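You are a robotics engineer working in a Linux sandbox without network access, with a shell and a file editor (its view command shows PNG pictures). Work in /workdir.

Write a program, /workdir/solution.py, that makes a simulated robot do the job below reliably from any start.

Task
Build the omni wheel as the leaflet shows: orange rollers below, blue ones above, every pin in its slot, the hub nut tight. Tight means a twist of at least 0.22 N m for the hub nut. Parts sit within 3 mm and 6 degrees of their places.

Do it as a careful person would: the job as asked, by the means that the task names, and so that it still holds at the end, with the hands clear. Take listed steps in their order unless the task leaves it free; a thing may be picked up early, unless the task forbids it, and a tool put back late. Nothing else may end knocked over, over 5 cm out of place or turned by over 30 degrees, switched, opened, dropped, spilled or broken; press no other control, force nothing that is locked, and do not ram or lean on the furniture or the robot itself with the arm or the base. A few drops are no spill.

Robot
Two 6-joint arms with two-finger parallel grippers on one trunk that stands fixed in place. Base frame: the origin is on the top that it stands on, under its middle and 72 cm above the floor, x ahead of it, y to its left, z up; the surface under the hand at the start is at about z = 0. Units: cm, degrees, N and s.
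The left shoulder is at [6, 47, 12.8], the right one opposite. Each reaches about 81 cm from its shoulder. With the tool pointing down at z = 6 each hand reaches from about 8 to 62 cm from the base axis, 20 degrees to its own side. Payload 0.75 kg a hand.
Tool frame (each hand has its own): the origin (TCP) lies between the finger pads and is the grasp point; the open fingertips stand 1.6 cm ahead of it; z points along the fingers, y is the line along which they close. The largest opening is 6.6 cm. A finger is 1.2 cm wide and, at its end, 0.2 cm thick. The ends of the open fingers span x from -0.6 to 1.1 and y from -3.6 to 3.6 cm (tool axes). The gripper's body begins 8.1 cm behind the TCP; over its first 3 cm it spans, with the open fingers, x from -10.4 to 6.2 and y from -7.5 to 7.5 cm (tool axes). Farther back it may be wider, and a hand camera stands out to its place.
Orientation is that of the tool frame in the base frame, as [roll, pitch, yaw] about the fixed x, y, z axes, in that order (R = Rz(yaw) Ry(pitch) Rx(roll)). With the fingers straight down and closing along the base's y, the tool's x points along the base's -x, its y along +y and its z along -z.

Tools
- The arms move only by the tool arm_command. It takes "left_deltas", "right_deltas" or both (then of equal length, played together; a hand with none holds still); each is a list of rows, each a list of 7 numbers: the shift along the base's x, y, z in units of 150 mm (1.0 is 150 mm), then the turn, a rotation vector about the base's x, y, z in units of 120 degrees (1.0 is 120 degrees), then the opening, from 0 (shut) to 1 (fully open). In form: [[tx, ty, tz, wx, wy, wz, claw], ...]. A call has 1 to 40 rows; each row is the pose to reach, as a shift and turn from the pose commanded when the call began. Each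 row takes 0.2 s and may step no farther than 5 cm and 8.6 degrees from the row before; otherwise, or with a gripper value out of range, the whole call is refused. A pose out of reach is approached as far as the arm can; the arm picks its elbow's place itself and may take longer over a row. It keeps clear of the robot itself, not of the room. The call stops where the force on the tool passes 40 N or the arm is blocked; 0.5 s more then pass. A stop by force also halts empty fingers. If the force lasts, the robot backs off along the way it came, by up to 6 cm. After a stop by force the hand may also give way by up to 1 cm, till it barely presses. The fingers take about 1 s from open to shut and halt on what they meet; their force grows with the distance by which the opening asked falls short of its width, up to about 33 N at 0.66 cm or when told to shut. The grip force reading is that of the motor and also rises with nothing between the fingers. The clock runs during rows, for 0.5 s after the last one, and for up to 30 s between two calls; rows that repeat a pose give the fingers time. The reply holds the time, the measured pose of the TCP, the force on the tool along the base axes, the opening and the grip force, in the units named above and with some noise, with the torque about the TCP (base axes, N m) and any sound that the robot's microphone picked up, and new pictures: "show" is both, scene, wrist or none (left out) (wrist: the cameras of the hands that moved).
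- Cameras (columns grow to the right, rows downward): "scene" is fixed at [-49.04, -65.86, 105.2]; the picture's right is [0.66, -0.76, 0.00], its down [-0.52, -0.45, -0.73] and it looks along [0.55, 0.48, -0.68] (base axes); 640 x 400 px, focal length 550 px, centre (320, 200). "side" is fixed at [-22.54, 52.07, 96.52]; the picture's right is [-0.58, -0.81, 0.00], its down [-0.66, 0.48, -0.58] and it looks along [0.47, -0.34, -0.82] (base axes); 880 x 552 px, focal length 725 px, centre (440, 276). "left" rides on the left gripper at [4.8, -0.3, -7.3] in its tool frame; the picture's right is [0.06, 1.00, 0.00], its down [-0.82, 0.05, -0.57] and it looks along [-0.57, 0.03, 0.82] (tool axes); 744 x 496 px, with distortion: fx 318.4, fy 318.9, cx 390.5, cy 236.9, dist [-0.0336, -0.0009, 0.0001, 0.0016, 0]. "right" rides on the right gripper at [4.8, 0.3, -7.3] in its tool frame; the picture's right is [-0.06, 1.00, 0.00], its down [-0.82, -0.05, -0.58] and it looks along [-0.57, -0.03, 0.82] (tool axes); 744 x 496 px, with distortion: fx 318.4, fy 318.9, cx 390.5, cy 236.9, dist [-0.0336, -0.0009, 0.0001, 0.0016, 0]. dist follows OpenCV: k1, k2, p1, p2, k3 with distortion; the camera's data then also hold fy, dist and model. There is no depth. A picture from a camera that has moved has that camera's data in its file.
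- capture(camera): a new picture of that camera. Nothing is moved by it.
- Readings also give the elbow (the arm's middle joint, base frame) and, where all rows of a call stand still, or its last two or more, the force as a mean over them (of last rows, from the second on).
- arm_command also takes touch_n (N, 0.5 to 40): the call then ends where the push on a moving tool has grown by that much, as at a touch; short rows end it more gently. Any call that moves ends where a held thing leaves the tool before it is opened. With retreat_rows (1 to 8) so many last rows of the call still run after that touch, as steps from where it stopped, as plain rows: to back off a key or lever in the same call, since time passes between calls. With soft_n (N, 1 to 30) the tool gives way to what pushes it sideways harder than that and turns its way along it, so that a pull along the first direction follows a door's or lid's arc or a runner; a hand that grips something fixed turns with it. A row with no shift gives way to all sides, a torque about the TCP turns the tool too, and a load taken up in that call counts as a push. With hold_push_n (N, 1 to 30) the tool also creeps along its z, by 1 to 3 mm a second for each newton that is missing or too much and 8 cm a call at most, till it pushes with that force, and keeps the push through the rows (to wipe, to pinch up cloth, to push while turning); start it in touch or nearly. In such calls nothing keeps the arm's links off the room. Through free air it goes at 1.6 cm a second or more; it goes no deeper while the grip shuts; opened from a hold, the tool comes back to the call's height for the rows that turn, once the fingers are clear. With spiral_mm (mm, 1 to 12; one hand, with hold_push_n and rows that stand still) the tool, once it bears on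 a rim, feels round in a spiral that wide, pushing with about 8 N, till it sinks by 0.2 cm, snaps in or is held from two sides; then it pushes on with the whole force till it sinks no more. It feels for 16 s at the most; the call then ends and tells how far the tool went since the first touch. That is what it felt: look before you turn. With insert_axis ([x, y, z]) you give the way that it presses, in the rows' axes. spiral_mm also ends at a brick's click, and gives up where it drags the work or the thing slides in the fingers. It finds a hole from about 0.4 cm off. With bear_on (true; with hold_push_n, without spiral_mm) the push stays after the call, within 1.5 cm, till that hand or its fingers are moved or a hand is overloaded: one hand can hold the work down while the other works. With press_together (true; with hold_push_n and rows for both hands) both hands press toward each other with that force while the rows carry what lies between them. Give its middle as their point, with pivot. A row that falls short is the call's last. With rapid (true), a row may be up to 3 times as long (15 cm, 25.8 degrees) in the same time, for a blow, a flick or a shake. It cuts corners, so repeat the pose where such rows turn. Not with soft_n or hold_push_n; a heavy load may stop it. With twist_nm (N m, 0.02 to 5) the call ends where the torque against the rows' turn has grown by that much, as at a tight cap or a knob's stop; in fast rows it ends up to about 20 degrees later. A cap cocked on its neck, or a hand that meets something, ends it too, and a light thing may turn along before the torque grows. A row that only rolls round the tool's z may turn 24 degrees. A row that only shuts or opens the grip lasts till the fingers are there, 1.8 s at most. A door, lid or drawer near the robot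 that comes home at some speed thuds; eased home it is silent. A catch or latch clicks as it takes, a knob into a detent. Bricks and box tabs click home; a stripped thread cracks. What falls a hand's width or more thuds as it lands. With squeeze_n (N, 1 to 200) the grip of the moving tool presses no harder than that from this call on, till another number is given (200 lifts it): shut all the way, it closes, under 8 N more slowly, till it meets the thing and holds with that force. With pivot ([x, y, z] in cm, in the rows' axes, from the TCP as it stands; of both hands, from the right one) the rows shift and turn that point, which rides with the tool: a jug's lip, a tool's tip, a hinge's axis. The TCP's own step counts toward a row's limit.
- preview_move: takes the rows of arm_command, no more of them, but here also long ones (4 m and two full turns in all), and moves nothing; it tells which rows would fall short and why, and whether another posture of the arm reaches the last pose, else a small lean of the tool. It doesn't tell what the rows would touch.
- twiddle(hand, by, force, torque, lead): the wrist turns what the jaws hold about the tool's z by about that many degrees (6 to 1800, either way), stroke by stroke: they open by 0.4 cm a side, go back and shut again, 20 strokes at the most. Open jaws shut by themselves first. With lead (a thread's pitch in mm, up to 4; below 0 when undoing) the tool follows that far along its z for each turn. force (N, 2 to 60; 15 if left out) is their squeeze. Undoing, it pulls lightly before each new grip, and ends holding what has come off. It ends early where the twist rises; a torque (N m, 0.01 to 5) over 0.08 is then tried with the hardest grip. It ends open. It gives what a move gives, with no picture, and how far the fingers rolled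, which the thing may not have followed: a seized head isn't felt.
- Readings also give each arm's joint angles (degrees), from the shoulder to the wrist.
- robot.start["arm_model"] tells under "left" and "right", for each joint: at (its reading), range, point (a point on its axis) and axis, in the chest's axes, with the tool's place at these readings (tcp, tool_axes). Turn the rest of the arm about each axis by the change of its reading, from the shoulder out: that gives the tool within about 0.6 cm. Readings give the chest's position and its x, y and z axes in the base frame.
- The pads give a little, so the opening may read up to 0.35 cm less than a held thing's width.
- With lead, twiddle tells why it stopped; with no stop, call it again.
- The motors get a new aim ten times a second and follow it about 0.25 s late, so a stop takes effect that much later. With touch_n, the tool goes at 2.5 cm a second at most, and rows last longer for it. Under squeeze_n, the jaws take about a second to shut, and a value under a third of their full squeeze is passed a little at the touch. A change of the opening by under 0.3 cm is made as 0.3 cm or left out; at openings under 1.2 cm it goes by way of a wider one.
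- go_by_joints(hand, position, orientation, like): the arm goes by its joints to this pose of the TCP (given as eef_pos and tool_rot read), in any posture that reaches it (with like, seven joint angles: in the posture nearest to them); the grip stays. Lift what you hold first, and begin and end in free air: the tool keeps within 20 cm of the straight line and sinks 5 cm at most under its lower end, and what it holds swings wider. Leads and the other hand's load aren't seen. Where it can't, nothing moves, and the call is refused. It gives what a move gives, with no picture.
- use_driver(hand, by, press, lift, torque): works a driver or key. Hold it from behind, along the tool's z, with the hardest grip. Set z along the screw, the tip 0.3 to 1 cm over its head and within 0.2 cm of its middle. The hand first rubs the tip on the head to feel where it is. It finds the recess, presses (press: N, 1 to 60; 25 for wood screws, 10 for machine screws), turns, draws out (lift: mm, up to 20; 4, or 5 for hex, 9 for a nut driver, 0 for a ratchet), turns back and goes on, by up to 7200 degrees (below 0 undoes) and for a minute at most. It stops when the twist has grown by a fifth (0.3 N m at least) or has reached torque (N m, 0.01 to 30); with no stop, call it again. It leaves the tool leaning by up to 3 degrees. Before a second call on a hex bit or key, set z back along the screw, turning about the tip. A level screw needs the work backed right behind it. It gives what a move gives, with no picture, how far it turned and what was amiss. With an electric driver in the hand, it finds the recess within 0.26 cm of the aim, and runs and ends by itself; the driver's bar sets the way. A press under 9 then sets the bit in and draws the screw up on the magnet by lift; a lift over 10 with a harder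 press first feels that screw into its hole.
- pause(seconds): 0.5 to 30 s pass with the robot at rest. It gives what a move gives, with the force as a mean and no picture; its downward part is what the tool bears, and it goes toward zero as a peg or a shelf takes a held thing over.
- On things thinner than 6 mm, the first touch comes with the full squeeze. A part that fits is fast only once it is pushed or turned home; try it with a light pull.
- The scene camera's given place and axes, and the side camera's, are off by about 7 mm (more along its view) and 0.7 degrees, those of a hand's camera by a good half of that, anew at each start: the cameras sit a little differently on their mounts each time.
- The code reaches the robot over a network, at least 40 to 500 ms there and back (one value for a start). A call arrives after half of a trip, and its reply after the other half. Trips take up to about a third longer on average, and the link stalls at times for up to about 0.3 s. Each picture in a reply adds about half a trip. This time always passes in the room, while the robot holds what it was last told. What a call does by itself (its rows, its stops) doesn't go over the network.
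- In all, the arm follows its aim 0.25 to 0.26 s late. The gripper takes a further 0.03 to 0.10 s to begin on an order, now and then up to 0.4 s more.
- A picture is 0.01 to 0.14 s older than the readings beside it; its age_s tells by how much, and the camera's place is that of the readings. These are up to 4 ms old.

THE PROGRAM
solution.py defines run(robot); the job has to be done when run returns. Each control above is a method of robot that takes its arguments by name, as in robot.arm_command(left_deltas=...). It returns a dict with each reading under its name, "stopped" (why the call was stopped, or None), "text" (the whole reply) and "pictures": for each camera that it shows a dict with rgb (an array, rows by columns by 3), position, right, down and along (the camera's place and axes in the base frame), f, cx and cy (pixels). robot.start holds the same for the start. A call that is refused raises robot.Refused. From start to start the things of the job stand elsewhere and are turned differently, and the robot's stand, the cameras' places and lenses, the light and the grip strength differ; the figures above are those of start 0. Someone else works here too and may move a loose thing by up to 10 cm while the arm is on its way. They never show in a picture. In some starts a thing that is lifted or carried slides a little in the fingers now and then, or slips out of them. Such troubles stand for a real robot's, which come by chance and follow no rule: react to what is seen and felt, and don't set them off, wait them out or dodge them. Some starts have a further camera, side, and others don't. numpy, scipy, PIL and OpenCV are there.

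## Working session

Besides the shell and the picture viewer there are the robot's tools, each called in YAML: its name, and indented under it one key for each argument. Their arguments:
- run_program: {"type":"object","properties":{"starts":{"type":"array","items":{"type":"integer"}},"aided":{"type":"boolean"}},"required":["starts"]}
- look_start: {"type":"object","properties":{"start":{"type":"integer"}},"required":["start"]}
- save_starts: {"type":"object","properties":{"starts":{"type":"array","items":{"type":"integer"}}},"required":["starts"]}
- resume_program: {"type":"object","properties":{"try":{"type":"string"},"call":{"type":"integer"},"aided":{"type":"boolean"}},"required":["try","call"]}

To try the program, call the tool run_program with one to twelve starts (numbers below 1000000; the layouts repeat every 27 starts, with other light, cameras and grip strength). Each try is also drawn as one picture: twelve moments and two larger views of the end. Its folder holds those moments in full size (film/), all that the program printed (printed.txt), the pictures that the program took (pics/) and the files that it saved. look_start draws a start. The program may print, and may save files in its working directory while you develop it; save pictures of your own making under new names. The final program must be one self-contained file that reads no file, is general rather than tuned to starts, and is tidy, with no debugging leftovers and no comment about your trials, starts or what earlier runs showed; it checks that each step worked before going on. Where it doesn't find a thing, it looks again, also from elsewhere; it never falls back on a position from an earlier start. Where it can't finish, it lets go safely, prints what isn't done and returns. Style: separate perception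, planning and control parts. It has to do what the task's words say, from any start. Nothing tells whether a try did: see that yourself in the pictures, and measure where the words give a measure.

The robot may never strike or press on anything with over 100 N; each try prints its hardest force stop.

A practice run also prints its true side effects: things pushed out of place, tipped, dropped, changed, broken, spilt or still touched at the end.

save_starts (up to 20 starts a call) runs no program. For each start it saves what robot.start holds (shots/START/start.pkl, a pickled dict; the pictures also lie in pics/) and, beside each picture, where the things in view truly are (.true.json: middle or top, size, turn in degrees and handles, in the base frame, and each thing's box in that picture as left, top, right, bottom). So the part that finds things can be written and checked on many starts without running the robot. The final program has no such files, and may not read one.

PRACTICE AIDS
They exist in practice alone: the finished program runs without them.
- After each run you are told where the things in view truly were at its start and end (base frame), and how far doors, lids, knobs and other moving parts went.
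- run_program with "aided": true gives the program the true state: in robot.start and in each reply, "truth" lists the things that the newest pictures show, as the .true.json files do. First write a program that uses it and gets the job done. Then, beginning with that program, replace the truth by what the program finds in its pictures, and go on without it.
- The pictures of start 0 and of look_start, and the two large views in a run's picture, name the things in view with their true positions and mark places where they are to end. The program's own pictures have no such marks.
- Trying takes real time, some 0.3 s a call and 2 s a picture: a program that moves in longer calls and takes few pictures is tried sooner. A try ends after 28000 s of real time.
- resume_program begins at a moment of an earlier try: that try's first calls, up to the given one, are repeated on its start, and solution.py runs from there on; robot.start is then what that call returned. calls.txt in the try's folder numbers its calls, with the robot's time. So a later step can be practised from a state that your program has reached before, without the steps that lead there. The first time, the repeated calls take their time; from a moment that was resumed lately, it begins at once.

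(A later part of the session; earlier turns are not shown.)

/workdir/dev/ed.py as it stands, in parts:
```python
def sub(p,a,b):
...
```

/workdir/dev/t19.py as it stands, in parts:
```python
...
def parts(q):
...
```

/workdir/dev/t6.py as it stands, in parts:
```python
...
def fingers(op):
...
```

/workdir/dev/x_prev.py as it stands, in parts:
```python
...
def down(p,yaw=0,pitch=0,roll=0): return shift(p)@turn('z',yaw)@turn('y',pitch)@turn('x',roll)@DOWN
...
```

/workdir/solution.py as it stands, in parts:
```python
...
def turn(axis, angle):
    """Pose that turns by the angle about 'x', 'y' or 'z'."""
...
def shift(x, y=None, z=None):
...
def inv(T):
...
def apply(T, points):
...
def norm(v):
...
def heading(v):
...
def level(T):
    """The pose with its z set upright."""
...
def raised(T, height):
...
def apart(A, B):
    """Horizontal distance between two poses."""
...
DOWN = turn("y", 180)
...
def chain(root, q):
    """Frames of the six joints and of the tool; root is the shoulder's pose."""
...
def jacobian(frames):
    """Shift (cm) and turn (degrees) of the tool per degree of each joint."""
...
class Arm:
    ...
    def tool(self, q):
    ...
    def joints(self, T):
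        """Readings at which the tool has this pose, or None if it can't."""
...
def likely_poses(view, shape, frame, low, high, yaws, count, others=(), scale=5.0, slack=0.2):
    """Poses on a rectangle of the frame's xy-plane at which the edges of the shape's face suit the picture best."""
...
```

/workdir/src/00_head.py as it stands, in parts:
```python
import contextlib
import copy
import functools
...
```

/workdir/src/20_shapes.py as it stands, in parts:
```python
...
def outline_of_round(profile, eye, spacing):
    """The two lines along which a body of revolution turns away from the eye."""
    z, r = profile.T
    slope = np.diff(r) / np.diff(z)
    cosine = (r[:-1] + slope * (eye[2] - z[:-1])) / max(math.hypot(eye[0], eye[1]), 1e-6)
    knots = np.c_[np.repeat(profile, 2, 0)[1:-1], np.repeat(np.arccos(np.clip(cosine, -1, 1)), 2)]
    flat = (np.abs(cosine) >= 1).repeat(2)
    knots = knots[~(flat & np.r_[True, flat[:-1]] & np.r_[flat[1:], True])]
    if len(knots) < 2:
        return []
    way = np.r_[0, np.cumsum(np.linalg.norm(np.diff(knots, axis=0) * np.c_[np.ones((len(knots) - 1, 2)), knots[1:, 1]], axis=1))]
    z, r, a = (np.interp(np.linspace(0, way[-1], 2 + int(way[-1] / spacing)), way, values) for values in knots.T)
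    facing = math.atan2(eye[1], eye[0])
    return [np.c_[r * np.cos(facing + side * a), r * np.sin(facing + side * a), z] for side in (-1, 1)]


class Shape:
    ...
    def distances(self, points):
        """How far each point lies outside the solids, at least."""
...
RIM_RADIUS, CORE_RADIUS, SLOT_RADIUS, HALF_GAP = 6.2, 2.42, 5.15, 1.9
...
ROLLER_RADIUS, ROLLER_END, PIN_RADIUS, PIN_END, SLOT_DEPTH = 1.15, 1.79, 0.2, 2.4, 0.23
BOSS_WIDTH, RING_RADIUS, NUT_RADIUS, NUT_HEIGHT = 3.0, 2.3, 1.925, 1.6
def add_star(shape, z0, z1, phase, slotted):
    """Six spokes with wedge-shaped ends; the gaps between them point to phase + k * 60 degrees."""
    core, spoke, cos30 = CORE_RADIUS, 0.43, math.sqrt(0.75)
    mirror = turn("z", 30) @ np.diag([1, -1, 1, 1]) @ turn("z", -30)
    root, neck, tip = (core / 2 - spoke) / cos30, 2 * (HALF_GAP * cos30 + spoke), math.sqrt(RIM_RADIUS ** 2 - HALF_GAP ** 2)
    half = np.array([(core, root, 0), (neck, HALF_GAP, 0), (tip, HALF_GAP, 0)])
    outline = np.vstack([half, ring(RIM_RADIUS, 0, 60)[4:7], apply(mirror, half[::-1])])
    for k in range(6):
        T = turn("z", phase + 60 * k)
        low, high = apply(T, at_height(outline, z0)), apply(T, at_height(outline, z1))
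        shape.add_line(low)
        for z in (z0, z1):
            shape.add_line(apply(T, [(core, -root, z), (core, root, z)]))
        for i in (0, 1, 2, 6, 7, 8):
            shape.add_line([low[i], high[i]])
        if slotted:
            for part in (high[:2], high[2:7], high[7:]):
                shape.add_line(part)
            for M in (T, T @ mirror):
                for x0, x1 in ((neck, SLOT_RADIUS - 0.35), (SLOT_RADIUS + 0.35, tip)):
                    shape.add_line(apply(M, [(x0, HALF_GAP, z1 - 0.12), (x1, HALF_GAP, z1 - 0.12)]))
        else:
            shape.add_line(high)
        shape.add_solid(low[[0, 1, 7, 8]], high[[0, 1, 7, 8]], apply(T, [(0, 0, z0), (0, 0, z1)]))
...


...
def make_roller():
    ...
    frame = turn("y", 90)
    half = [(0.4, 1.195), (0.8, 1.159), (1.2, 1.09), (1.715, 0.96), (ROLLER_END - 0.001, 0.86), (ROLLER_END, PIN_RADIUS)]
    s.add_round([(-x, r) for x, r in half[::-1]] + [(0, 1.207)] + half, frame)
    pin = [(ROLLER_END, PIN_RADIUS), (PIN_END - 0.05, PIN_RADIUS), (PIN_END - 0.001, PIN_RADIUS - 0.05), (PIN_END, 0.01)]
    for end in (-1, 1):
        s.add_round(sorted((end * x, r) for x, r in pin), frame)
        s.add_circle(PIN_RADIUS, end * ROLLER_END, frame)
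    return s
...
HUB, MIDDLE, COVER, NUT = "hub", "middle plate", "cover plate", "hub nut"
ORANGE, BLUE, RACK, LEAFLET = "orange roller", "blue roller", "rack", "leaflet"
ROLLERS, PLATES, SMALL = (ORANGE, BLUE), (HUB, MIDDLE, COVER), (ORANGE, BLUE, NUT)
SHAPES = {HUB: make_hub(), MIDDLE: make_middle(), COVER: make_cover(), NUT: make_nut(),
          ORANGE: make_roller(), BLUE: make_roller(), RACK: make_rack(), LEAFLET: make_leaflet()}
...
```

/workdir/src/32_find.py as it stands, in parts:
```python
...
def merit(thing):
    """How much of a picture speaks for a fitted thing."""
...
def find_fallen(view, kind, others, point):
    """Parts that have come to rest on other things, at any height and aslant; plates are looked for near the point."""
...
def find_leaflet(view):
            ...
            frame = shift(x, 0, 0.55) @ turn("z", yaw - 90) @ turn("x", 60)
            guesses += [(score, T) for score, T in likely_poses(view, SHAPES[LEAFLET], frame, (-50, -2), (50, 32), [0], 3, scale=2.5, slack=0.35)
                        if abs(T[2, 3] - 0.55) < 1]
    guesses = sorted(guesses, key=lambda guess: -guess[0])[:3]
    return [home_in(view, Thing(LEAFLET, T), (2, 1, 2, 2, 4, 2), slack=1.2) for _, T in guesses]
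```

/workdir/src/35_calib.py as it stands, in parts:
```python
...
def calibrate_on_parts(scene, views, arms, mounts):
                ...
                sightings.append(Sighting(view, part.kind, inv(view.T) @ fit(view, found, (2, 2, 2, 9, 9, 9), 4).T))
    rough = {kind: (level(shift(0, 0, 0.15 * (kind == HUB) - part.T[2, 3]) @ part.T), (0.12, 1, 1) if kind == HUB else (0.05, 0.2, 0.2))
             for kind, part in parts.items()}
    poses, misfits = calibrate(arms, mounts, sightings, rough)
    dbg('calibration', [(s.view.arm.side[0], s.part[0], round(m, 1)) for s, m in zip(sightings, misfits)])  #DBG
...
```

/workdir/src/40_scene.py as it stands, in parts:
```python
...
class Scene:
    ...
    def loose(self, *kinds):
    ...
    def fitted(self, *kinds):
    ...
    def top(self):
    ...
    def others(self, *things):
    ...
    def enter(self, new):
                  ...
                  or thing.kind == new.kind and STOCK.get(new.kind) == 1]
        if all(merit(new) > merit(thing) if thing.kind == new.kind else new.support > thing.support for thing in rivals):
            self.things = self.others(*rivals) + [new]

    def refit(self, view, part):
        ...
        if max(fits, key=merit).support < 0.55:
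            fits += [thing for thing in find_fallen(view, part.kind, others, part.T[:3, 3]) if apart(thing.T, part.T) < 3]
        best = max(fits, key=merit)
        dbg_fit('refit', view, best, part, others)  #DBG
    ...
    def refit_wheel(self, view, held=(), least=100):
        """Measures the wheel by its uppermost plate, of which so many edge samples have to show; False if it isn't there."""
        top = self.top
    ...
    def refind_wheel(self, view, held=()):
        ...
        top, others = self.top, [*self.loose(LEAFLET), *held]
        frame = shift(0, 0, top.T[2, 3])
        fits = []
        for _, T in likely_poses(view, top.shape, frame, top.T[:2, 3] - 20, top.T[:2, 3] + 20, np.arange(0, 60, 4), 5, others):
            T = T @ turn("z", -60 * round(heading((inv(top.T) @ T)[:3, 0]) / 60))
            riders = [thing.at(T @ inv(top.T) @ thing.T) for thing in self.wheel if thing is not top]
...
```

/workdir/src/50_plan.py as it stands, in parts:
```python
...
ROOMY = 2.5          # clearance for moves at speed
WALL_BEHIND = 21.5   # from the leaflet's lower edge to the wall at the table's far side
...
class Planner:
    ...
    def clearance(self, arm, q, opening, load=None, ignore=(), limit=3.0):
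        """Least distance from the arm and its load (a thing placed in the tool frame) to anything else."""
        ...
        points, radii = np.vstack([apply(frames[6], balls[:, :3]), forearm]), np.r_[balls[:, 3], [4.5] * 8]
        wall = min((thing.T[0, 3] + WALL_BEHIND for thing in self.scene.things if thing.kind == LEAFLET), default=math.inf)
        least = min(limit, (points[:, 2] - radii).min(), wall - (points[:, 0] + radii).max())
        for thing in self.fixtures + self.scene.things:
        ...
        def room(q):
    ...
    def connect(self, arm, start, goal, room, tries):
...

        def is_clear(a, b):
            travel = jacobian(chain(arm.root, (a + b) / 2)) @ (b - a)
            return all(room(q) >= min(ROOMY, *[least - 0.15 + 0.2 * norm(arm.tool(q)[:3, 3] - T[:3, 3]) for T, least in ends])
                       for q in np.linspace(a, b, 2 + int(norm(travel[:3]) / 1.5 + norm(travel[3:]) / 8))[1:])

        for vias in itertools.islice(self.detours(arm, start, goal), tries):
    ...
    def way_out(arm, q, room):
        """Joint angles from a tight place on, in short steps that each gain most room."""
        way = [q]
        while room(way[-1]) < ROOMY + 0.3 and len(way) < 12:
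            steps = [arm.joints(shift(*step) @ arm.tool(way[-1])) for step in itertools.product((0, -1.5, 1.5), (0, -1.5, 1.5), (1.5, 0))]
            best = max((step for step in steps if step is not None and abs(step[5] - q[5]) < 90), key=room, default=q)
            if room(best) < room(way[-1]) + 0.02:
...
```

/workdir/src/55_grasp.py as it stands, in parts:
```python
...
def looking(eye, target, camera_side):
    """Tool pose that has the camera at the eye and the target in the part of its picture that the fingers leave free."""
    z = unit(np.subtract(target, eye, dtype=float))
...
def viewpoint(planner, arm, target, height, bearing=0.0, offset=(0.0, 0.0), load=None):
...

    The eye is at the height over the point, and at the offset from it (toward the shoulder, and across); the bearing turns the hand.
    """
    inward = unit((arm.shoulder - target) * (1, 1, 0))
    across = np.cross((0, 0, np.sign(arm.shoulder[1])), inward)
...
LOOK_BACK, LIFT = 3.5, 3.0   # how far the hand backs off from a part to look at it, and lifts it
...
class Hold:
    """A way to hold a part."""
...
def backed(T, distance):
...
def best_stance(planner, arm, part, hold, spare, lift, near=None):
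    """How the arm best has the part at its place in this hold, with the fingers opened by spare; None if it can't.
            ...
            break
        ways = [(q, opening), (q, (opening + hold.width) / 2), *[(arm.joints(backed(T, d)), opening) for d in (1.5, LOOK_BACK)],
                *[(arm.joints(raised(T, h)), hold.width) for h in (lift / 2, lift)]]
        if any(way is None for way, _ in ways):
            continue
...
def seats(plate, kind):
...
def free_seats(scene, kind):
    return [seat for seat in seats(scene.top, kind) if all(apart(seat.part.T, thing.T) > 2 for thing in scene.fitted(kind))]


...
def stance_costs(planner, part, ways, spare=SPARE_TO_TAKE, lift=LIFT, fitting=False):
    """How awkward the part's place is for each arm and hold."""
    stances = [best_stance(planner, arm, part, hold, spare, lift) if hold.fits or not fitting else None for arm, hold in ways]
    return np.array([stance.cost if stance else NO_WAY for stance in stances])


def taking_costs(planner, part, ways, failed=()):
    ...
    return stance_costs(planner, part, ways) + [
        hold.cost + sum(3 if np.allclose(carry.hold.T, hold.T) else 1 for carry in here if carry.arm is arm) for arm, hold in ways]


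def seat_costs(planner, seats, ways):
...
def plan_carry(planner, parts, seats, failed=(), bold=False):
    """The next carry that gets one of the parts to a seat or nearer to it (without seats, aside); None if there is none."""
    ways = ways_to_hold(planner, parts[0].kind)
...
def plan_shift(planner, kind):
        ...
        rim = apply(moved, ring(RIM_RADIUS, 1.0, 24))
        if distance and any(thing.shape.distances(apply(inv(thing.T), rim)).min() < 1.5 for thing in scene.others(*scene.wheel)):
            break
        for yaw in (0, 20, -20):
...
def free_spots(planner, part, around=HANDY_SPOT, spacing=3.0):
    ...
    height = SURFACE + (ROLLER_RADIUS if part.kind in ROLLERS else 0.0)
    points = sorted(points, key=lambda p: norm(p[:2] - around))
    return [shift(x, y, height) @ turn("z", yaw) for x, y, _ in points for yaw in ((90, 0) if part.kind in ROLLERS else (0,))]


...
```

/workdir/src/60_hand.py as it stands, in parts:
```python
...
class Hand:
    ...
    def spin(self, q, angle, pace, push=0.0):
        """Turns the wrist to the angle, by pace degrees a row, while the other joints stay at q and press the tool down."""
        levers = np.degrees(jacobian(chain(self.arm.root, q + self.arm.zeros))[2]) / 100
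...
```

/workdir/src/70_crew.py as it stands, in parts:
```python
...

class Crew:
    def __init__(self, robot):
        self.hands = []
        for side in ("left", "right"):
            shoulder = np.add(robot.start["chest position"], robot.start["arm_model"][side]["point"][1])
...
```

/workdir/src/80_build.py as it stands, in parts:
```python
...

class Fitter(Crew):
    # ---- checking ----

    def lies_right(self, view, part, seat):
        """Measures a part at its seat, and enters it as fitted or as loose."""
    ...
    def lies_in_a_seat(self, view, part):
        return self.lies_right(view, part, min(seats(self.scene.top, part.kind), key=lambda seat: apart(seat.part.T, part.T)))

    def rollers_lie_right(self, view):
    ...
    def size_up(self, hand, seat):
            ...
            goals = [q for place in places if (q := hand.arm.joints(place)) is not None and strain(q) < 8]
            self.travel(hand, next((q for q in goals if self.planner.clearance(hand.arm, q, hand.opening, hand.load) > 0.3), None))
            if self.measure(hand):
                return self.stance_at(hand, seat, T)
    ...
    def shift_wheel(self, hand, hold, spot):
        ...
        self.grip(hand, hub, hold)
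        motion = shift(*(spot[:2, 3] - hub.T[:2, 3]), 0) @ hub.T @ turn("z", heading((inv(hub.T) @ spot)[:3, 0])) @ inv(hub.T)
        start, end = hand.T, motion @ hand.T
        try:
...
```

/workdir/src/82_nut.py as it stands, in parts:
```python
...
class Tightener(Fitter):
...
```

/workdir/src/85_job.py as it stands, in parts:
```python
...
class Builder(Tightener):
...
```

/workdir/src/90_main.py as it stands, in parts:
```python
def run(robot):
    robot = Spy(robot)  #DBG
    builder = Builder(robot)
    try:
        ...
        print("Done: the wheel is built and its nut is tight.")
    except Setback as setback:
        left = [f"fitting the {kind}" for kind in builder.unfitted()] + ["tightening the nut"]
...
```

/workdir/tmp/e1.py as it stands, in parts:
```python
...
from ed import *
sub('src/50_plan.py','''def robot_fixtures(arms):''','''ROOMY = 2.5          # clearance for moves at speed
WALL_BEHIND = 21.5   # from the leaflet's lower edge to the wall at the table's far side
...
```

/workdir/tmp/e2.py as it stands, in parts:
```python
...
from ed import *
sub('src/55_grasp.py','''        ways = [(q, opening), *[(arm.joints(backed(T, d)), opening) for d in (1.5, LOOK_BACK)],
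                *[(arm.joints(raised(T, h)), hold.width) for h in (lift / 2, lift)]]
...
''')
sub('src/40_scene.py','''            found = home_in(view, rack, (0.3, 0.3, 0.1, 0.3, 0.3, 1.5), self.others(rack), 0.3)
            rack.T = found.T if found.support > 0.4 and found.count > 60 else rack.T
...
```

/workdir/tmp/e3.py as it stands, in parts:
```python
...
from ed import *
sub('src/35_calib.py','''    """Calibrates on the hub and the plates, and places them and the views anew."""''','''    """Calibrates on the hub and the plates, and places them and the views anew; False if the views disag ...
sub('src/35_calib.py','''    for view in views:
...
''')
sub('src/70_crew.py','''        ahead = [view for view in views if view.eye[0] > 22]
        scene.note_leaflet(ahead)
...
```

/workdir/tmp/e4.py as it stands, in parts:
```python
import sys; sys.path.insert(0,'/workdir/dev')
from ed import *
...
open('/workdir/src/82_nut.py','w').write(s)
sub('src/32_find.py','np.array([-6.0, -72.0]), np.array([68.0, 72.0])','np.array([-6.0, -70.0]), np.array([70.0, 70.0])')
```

```bash
cd /workdir && cat src/82_nut.py src/85_job.py; cat dev/ed.py
```

```text
# ============================================================================
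# Control, part 4: screwing the nut down
# ============================================================================

NUT_HOLD = Hold(shift(0, 0, 2.3) @ DOWN, 2 * NUT_RADIUS, 0.0, True)   # high enough for the fingertips to clear the cover
# Under the running push the wheel slips on the table once the nut is down, which spares the thread.
RUNNING_PUSH = 3.0
PULLS = ((8.0, 2.5), (14.0, 3.0), (20.0, 3.4), (20.0, 3.4))   # push that holds the wheel, and degrees by which the wrist is wound up
# Twists in N m as read, which is about 0.05 more than the nut bears; the job asks for 0.22.
SEATING_TWIST, FAIR_TWIST, HIGH_TWIST = 0.15, 0.32, 0.41
MOST_TURNS = 11


def is_tight(twists):
    """One high reading will do or, where the wheel slips on the table before that, several fair ones."""
    return any(twist > HIGH_TWIST for twist in twists) or sum(twist > FAIR_TWIST for twist in twists) >= 6


class Tightener(Fitter):
    def tighten(self):
        """Turns the nut on the stud, stroke by stroke, until it sits on the cover and is tight."""
        hand, nut = self.nearer_hand(), self.scene.fitted(NUT)[0]
        self.grip(hand, nut, NUT_HOLD)
        low, high = spin_range(self.planner, hand.arm, hand.q)
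        twists = []
        try:
            for _ in range(math.ceil(360 * MOST_TURNS / max(high - low, 40))):
                twists += self.stroke(hand, high, nearly_down=self.nut_height(nut) < 0.25)
                if is_tight(twists):
                    break
                self.grip_anew(hand, nut, low)
            else:
                raise Setback("the nut doesn't get tight")
        finally:
            self.let_go(hand, NUT_HOLD.opening())
        self.check_nut(self.find_wheel(hand), nut)
        if self.nut_height(nut) > 0.35:
            raise Setback("the nut is fast before it is down")

    def on_stud(self, hand, height, spin=0.0):
        return reachable(upright(hand.arm, np.r_[self.scene.top.T[:2, 3], height], spin))

    def nut_height(self, nut):
        return seats(self.scene.top, NUT)[0].error(nut.T)[2]

    def check_nut(self, view, nut):
        if not self.lies_right(view, nut, seats(self.scene.top, NUT)[0]):
            raise Setback("the nut isn't on the stud")

    def stroke(self, hand, end, nearly_down):
        """Turns the nut till the wrist is at the end or the nut is down; returns the twists that it then bears."""
        for spin in np.linspace(hand.q[5], end, 2 + int((end - hand.q[5]) / (45 if nearly_down else 160)))[1:]:
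            hand.spin(self.on_stud(hand, hand.T[2, 3] - 0.03), spin, 20, RUNNING_PUSH)
            dbg('  stroke', spin, hand.q[5], hand.twist, hand.opening, hand.T[2, 3])  #DBG
            if hand.opening < NUT_HOLD.width - 0.4:
                raise Missing("the nut has left the fingers", self.scene.top)
            if hand.twist > SEATING_TWIST or nearly_down and spin == end:
                twists = self.pull_tight(hand)
                if max(twists, default=0) > 2 * SEATING_TWIST:
                    return twists
        return []

    @staticmethod
    def pull_tight(hand):
        """Presses the wheel onto the table and winds the springy wrist up; returns the twists that the nut bears.

        A reading doesn't count if the fingers have slid down so far that they may bear on the cover.
        """
        q, height, twists = hand.q, hand.T[2, 3], []
        for push, windup in PULLS:
            hand.spin(q, hand.q[5] + windup, 1.0, push)
            dbg('  tight', push, hand.q[5] - q[5], hand.twist, hand.T[2, 3] - height)  #DBG
            if hand.twist < SEATING_TWIST or hand.T[2, 3] < height - 0.5:
                break
            twists.append(hand.twist)
            if is_tight(twists):
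                break
        return twists

    def grip_anew(self, hand, nut, spin):
        """Opens the fingers, turns them back to the spin and shuts them on the nut where it now is."""
        hand.relax()
        hand.set_fingers(NUT_HOLD.width + 1.6)
        hand.spin(self.on_stud(hand, hand.T[2, 3]), spin, 22)
        view = hand.look()
        if not (self.scene.refit_wheel(view) or self.scene.refind_wheel(view)):
            raise Missing("the wheel isn't where it was", self.scene.top)
        self.check_nut(view, nut)
        T = hand.arm.tool(self.on_stud(hand, (nut.T @ inv(NUT_HOLD.T))[2, 3], hand.q[5]))
        if norm(T[:3, 3] - hand.T[:3, 3]) > 0.25:
            hand.settle(T, 0.15)
        hand.set_fingers(0)
        if abs(hand.opening - NUT_HOLD.width) > 0.4:
            raise Setback("the fingers didn't get hold of the nut")
# ============================================================================
# Control, part 5: the job, step by step
# ============================================================================

ORDER = (ORANGE, MIDDLE, BLUE, COVER, NUT)
PATIENCE = 12   # setbacks in a row, with the wheel getting no further


class Builder(Tightener):
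    def __init__(self, robot):
        super().__init__(robot)
        self.tight, self.failed = False, []

    def unfitted(self):
        return [kind for kind in ORDER if len(self.scene.fitted(kind)) < STOCK[kind]]

    def build(self):
        setback, furthest, tries = None, 0, 0
        while not self.tight:
            if len(self.scene.wheel) > furthest:
                furthest, tries, self.failed = len(self.scene.wheel), 0, []
            if (tries := tries + 1) > PATIENCE:
                raise setback or Setback("the work doesn't get any further")
            dbg_scene(self)  #DBG
            try:
                if setback:
                    self.recover(setback)
                setback = None
                self.step()
            except Setback as trouble:
                dbg('SETBACK', trouble.args[0])  #DBG
                setback = trouble

    def step(self):
        if not self.scene.wheel:
            self.survey()
        elif self.unfitted():
            self.add(self.unfitted()[0])
        else:
            self.tighten()
            self.tight = True

    def recover(self, setback):
        """Frees the hands, and looks for what has gone missing."""
        scene, lost = self.scene, setback.part if isinstance(setback, Missing) else None
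        if lost not in scene.wheel:
            scene.things = scene.others(lost)
        for hand in self.hands:
            if hand.load:
                self.put_down(hand, free_spots(self.planner, hand.load, hand.T[:2, 3]))
            elif hand.T[2, 3] < 14 and hand.arm.joints(raised(hand.T, LIFT)) is not None:
                hand.glide(raised(hand.T, LIFT), 1.5)
        if lost in scene.wheel:
            self.find_wheel(self.nearer_hand())
        elif lost and apart(lost.T, scene.top.T) > 15:
            self.search(lost.kind, lost.T[:3, 3], 3, fallen=True)
        for kind in self.unfitted()[:1] if scene.wheel else ():
            if scene.missing(kind) > 0:
                self.review_wheel(kind)
                self.search(kind, scene.top.T[:3, 3], 4, fallen=True)

    def plan(self, kind):
        """The next carry for a part of the kind, after clearing the wheel and shifting it where that is needed."""
        scene, planner = self.scene, self.planner
        for part in scene.astray():
            if part.kind == kind or len(self.failed) < 2:
                view = self.inspect(part)
                if part.kind == kind and (kind in PLATES or scene.refit_wheel(view)) and self.lies_in_a_seat(view, part):
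                    return None
                if part in scene.things and (carry := plan_carry(planner, [part], [], self.failed, bold=True)):
                    return carry
        if not scene.loose(kind):
            self.search(kind, fallen=True)
        if not scene.loose(kind):
            raise Setback(f"no {kind} is to be seen")
        if carry := plan_shift(planner, kind):
            dbg('SHIFT', carry.part.T[:3, 3], to_vector(inv(carry.part.T) @ carry.spot), carry.arm.side, carry.cost)  #DBG
            self.shift_wheel(self.hand_of(carry.arm), carry.hold, carry.spot)
        surest = sorted(scene.loose(kind), key=merit)[-len(free_seats(scene, kind)):]
        carry = plan_carry(planner, surest, free_seats(scene, kind), self.failed)
        if carry is None or carry.cost > 16:
            part = carry.part if carry else self.chance.choice(scene.loose(kind))
            self.inspect(part)
            carry = plan_carry(planner, [part], free_seats(scene, kind), self.failed, bold=True)
        if carry is None:
            raise Setback(f"no hand can take the {kind}")
        return carry

    def add(self, kind):
        """Carries a part of the kind to the wheel, or a stage of the way."""
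        if (carry := self.plan(kind)) is None:
            return
        dbg('CARRY', kind, carry.part.T[:3, 3], carry.arm.side, 'lean', f'{tilt(carry.hold.T):.0f}' + (f'B{carry.hold.cost:.0f}' if carry.hold.bold else ''), 'cost', carry.cost, 'seat' if carry.seat else carry.spot[:3, 3], carry.seat and carry.seat.part.T[:3, 3])  #DBG
        hand = self.hand_of(carry.arm)
        if carry.seat and kind in PLATES and not self.rollers_lie_right(self.find_wheel(hand)):
            raise Setback("a roller has left its slots")
        self.failed.append(carry)   # until the wheel gets further
        self.take(hand, carry.part, carry.hold)
        if carry.seat is None:
            self.put_down(hand, [carry.spot, *free_spots(self.planner, carry.part, carry.spot[:2, 3])])
        else:
            self.fit(hand, carry.seat)

    def withdraw(self):
        """Lays down whatever is still held, and takes the hands away."""
        for hand in 2 * sorted(self.hands, key=lambda hand: hand.T[2, 3]):
            with contextlib.suppress(Setback):
                if hand.load:
                    self.put_down(hand, free_spots(self.planner, hand.load, hand.T[:2, 3]))
            with contextlib.suppress(Setback):
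                self.park(hand)
def sub(p,a,b):
    p='/workdir/'+p; s=open(p).read(); assert s.count(a)==1,(p,a,s.count(a)); open(p,'w').write(s.replace(a,b))
def between(p,a,b,new):
    p='/workdir/'+p; s=open(p).read(); i=s.index(a); j=s.index(b,i) if b else len(s); open(p,'w').write(s[:i]+new+s[j:])
```

```bash
cd /workdir && cp -r src old/src_025 && cat > /tmp/tidy.py <<'EOF'
import sys
sys.path.insert(0,'/workdir/dev')
from ed import sub

sub('src/00_head.py','import contextlib\n','''"""Builds the omni wheel: orange rollers, middle plate, blue rollers, cover plate and hub nut, in that order.

Geometry    poses, the arms' kinematics, and the shapes of the parts, the racks and the leaflet
Perception  fits these shapes to the hand cameras' pictures, calibrates the arms on them, keeps track of the scene
Planning    finds viewpoints, holds and clear routes, and chooses which hand carries which part to which seat
Control     moves the arms, checks each step in a picture, and recovers from slips and from parts that were moved
"""
import contextlib
''')

sub('src/20_shapes.py','''    way = np.r_[0, np.cumsum(np.linalg.norm(np.diff(knots, axis=0) * np.c_[np.ones((len(knots) - 1, 2)), knots[1:, 1]], axis=1))]
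''','''    steps = np.diff(knots, axis=0) * np.c_[np.ones((len(knots) - 1, 2)), knots[1:, 1]]
    way = np.r_[0, np.cumsum(np.linalg.norm(steps, axis=1))]
''')
sub('src/20_shapes.py','''    root, neck, tip = (core / 2 - spoke) / cos30, 2 * (HALF_GAP * cos30 + spoke), math.sqrt(RIM_RADIUS ** 2 - HALF_GAP ** 2)
''','''    root, neck = (core / 2 - spoke) / cos30, 2 * (HALF_GAP * cos30 + spoke)
    tip = math.sqrt(RIM_RADIUS ** 2 - HALF_GAP ** 2)
''')
sub('src/20_shapes.py','''    half = [(0.4, 1.195), (0.8, 1.159), (1.2, 1.09), (1.715, 0.96), (ROLLER_END - 0.001, 0.86), (ROLLER_END, PIN_RADIUS)]
''','''    half = [(0.4, 1.195), (0.8, 1.159), (1.2, 1.09), (1.715, 0.96), (ROLLER_END - 0.001, 0.86),
            (ROLLER_END, PIN_RADIUS)]
''')
sub('src/20_shapes.py','''    pin = [(ROLLER_END, PIN_RADIUS), (PIN_END - 0.05, PIN_RADIUS), (PIN_END - 0.001, PIN_RADIUS - 0.05), (PIN_END, 0.01)]
''','''    pin = [(ROLLER_END, PIN_RADIUS), (PIN_END - 0.05, PIN_RADIUS), (PIN_END - 0.001, PIN_RADIUS - 0.05),
           (PIN_END, 0.01)]
''')
sub('src/32_find.py','''            guesses += [(score, T) for score, T in likely_poses(view, SHAPES[LEAFLET], frame, (-50, -2), (50, 32), [0], 3, scale=2.5, slack=0.35)
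                        if abs(T[2, 3] - 0.55) < 1]
''','''            found = likely_poses(view, SHAPES[LEAFLET], frame, (-50, -2), (50, 32), [0], 3, scale=2.5, slack=0.35)
            guesses += [(score, T) for score, T in found if abs(T[2, 3] - 0.55) < 1]
''')
sub('src/35_calib.py','''    rough = {kind: (level(shift(0, 0, 0.15 * (kind == HUB) - part.T[2, 3]) @ part.T), (0.12, 1, 1) if kind == HUB else (0.05, 0.2, 0.2))
             for kind, part in parts.items()}
''','''    rough = {}
    for kind, part in parts.items():
        height, spread = (0.15, (0.12, 1, 1)) if kind == HUB else (0.0, (0.05, 0.2, 0.2))   # the hub may be on the mat
        rough[kind] = level(raised(part.T, height - part.T[2, 3])), spread
''')
sub('src/40_scene.py','''        if all(merit(new) > merit(thing) if thing.kind == new.kind else new.support > thing.support for thing in rivals):
''','''        if all(merit(new) > merit(old) if old.kind == new.kind else new.support > old.support for old in rivals):
''')
sub('src/40_scene.py','''            fits += [thing for thing in find_fallen(view, part.kind, others, part.T[:3, 3]) if apart(thing.T, part.T) < 3]
''','''            fallen = find_fallen(view, part.kind, others, part.T[:3, 3])
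            fits += [thing for thing in fallen if apart(thing.T, part.T) < 3]
''')
sub('src/40_scene.py','''"""Measures the wheel by its uppermost plate, of which so many edge samples have to show; False if it isn't there."""''',
 '''"""Measures the wheel by its uppermost plate; False unless at least so many of its edge samples show."""''')
sub('src/40_scene.py','''        frame = shift(0, 0, top.T[2, 3])
        fits = []
        for _, T in likely_poses(view, top.shape, frame, top.T[:2, 3] - 20, top.T[:2, 3] + 20, np.arange(0, 60, 4), 5, others):
''','''        frame, low, high = shift(0, 0, top.T[2, 3]), top.T[:2, 3] - 20, top.T[:2, 3] + 20
        fits = []
        for _, T in likely_poses(view, top.shape, frame, low, high, np.arange(0, 60, 4), 5, others):
''')
sub('src/50_plan.py','''        wall = min((thing.T[0, 3] + WALL_BEHIND for thing in self.scene.things if thing.kind == LEAFLET), default=math.inf)
''','''        wall = min((leaflet.T[0, 3] + WALL_BEHIND for leaflet in self.scene.loose(LEAFLET)), default=math.inf)
''')
sub('src/50_plan.py','''        def is_clear(a, b):
            travel = jacobian(chain(arm.root, (a + b) / 2)) @ (b - a)
            return all(room(q) >= min(ROOMY, *[least - 0.15 + 0.2 * norm(arm.tool(q)[:3, 3] - T[:3, 3]) for T, least in ends])
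                       for q in np.linspace(a, b, 2 + int(norm(travel[:3]) / 1.5 + norm(travel[3:]) / 8))[1:])
''','''        def needed(q):
            return min(ROOMY, *[least - 0.15 + 0.2 * norm(arm.tool(q)[:3, 3] - T[:3, 3]) for T, least in ends])

        def is_clear(a, b):
            travel = jacobian(chain(arm.root, (a + b) / 2)) @ (b - a)
            samples = np.linspace(a, b, 2 + int(norm(travel[:3]) / 1.5 + norm(travel[3:]) / 8))
            return all(room(q) >= needed(q) for q in samples[1:])
''')
sub('src/50_plan.py','''        way = [q]
        while room(way[-1]) < ROOMY + 0.3 and len(way) < 12:
            steps = [arm.joints(shift(*step) @ arm.tool(way[-1])) for step in itertools.product((0, -1.5, 1.5), (0, -1.5, 1.5), (1.5, 0))]
''','''        way, shifts = [q], [shift(*step) for step in itertools.product((0, -1.5, 1.5), (0, -1.5, 1.5), (1.5, 0))]
        while room(way[-1]) < ROOMY + 0.3 and len(way) < 12:
            steps = [arm.joints(step @ arm.tool(way[-1])) for step in shifts]
''')
sub('src/55_grasp.py','''"""Tool pose that has the camera at the eye and the target in the part of its picture that the fingers leave free."""''',
 '''"""Tool pose that has the camera at the eye, and the target where the fingers don't hide it."""''')
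sub('src/55_grasp.py','''    The eye is at the height over the point, and at the offset from it (toward the shoulder, and across); the bearing turns the hand.
''','''    The eye is at the height over the point, and at the offset from it (toward the shoulder, and across);
    the bearing turns the hand.
''')
sub('src/55_grasp.py','''        ways = [(q, opening), (q, (opening + hold.width) / 2), *[(arm.joints(backed(T, d)), opening) for d in (1.5, LOOK_BACK)],
''','''        ways = [(q, opening), (q, (opening + hold.width) / 2),
                *[(arm.joints(backed(T, d)), opening) for d in (1.5, LOOK_BACK)],
''')
sub('src/55_grasp.py','''    return [seat for seat in seats(scene.top, kind) if all(apart(seat.part.T, thing.T) > 2 for thing in scene.fitted(kind))]
''','''    fitted = scene.fitted(kind)
    return [seat for seat in seats(scene.top, kind) if all(apart(seat.part.T, thing.T) > 2 for thing in fitted)]
''')
sub('src/55_grasp.py','''    stances = [best_stance(planner, arm, part, hold, spare, lift) if hold.fits or not fitting else None for arm, hold in ways]
''','''    stances = [best_stance(planner, arm, part, hold, spare, lift) if hold.fits or not fitting else None
               for arm, hold in ways]
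''')
sub('src/55_grasp.py','''        hold.cost + sum(3 if np.allclose(carry.hold.T, hold.T) else 1 for carry in here if carry.arm is arm) for arm, hold in ways]
''','''        hold.cost + sum(3 if np.allclose(carry.hold.T, hold.T) else 1 for carry in here if carry.arm is arm)
        for arm, hold in ways]
''')
sub('src/55_grasp.py','''"""The next carry that gets one of the parts to a seat or nearer to it (without seats, aside); None if there is none."""''',
 '''"""The next carry that gets one of the parts to a seat or nearer to it (without seats, aside), or None."""''')
sub('src/55_grasp.py','''        if distance and any(thing.shape.distances(apply(inv(thing.T), rim)).min() < 1.5 for thing in scene.others(*scene.wheel)):
''','''        gaps = [thing.shape.distances(apply(inv(thing.T), rim)).min() for thing in scene.others(*scene.wheel)]
        if distance and min(gaps, default=math.inf) < 1.5:
''')
sub('src/55_grasp.py','''    points = sorted(points, key=lambda p: norm(p[:2] - around))
    return [shift(x, y, height) @ turn("z", yaw) for x, y, _ in points for yaw in ((90, 0) if part.kind in ROLLERS else (0,))]
''','''    points, yaws = sorted(points, key=lambda p: norm(p[:2] - around)), (90, 0) if part.kind in ROLLERS else (0,)
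    return [shift(x, y, height) @ turn("z", yaw) for x, y, _ in points for yaw in yaws]
''')
sub('src/60_hand.py','''"""Turns the wrist to the angle, by pace degrees a row, while the other joints stay at q and press the tool down."""''',
 '''"""Turns the wrist to the angle, by pace degrees a row; the other joints stay at q and press the tool down."""''')
sub('src/80_build.py','''        return self.lies_right(view, part, min(seats(self.scene.top, part.kind), key=lambda seat: apart(seat.part.T, part.T)))
''','''        nearest = min(seats(self.scene.top, part.kind), key=lambda seat: apart(seat.part.T, part.T))
        return self.lies_right(view, part, nearest)
''')
sub('src/80_build.py','''            self.travel(hand, next((q for q in goals if self.planner.clearance(hand.arm, q, hand.opening, hand.load) > 0.3), None))
''','''            clear = (q for q in goals if self.planner.clearance(hand.arm, q, hand.opening, hand.load) > 0.3)
            self.travel(hand, next(clear, None))
''')
sub('src/80_build.py','''        motion = shift(*(spot[:2, 3] - hub.T[:2, 3]), 0) @ hub.T @ turn("z", heading((inv(hub.T) @ spot)[:3, 0])) @ inv(hub.T)
''','''        yaw = heading((inv(hub.T) @ spot)[:3, 0])
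        motion = shift(*(spot[:2, 3] - hub.T[:2, 3]), 0) @ hub.T @ turn("z", yaw) @ inv(hub.T)
''')
sub('src/82_nut.py','''NUT_HOLD = Hold(shift(0, 0, 2.3) @ DOWN, 2 * NUT_RADIUS, 0.0, True)   # high enough for the fingertips to clear the cover
''','''NUT_HOLD = Hold(shift(0, 0, 2.3) @ DOWN, 2 * NUT_RADIUS, 0.0, True)   # so high that the fingertips clear the cover
''')
sub('src/82_nut.py','''PULLS = ((8.0, 2.5), (14.0, 3.0), (20.0, 3.4), (20.0, 3.4))   # push that holds the wheel, and degrees by which the wrist is wound up
''','''# For each pull, the push that holds the wheel and the degrees by which the wrist is wound up.
PULLS = ((8.0, 2.5), (14.0, 3.0), (20.0, 3.4), (20.0, 3.4))
''')
sub('src/85_job.py','''                if part.kind == kind and (kind in PLATES or scene.refit_wheel(view)) and self.lies_in_a_seat(view, part):
                    return None
''','''                could_fit = part.kind == kind and (kind in PLATES or scene.refit_wheel(view))
                if could_fit and self.lies_in_a_seat(view, part):
                    return None
''')
sub('src/85_job.py','''            except Setback as trouble:
''','''            except TROUBLES as trouble:
''')
sub('src/85_job.py','''PATIENCE = 12   # setbacks in a row, with the wheel getting no further
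''','''PATIENCE = 12                      # setbacks in a row, with the wheel getting no further
TROUBLES = (Setback, ValueError)   # the latter is what the numerics make of a degenerate measurement
''')
sub('src/85_job.py','''class Builder(Tightener):
''','''class Builder(Tightener):
    """Takes the steps in their order, and tries again where one has failed."""

''')
sub('src/85_job.py','''            with contextlib.suppress(Setback):
                if hand.load:''','''            with contextlib.suppress(*TROUBLES):
                if hand.load:''')
sub('src/85_job.py','''            with contextlib.suppress(Setback):
                self.park''','''            with contextlib.suppress(*TROUBLES):
                self.park''')
sub('src/70_crew.py','''class Crew:
''','''class Crew:
    """Both hands, with what they know of the table."""

''')
sub('src/80_build.py','''class Fitter(Crew):
''','''class Fitter(Crew):
    """Puts parts into their seats, and checks that they lie right."""

''')
sub('src/82_nut.py','''class Tightener(Fitter):
''','''class Tightener(Fitter):
    """Screws the nut down with the fingers."""

''')
sub('src/90_main.py','''def run(robot):
''','''def run(robot):
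    """Does the job; where it can't, it lays down what it holds and prints what is left to do."""
''')
sub('src/90_main.py','except Setback as setback:','except TROUBLES as setback:')
EOF
python3 /tmp/tidy.py && dev/build.sh && awk 'length>120 {print FILENAME":"FNR": "$0}' solution.py; python3 dev/unused.py; wc -l solution.py; grep -n -i "dbg\|trial\|\bstart [0-9]" solution.py; python3 -c "import solution; print('ok')"
```

```text
unused ['run']
undefined set()
2194 solution.py
ok
```

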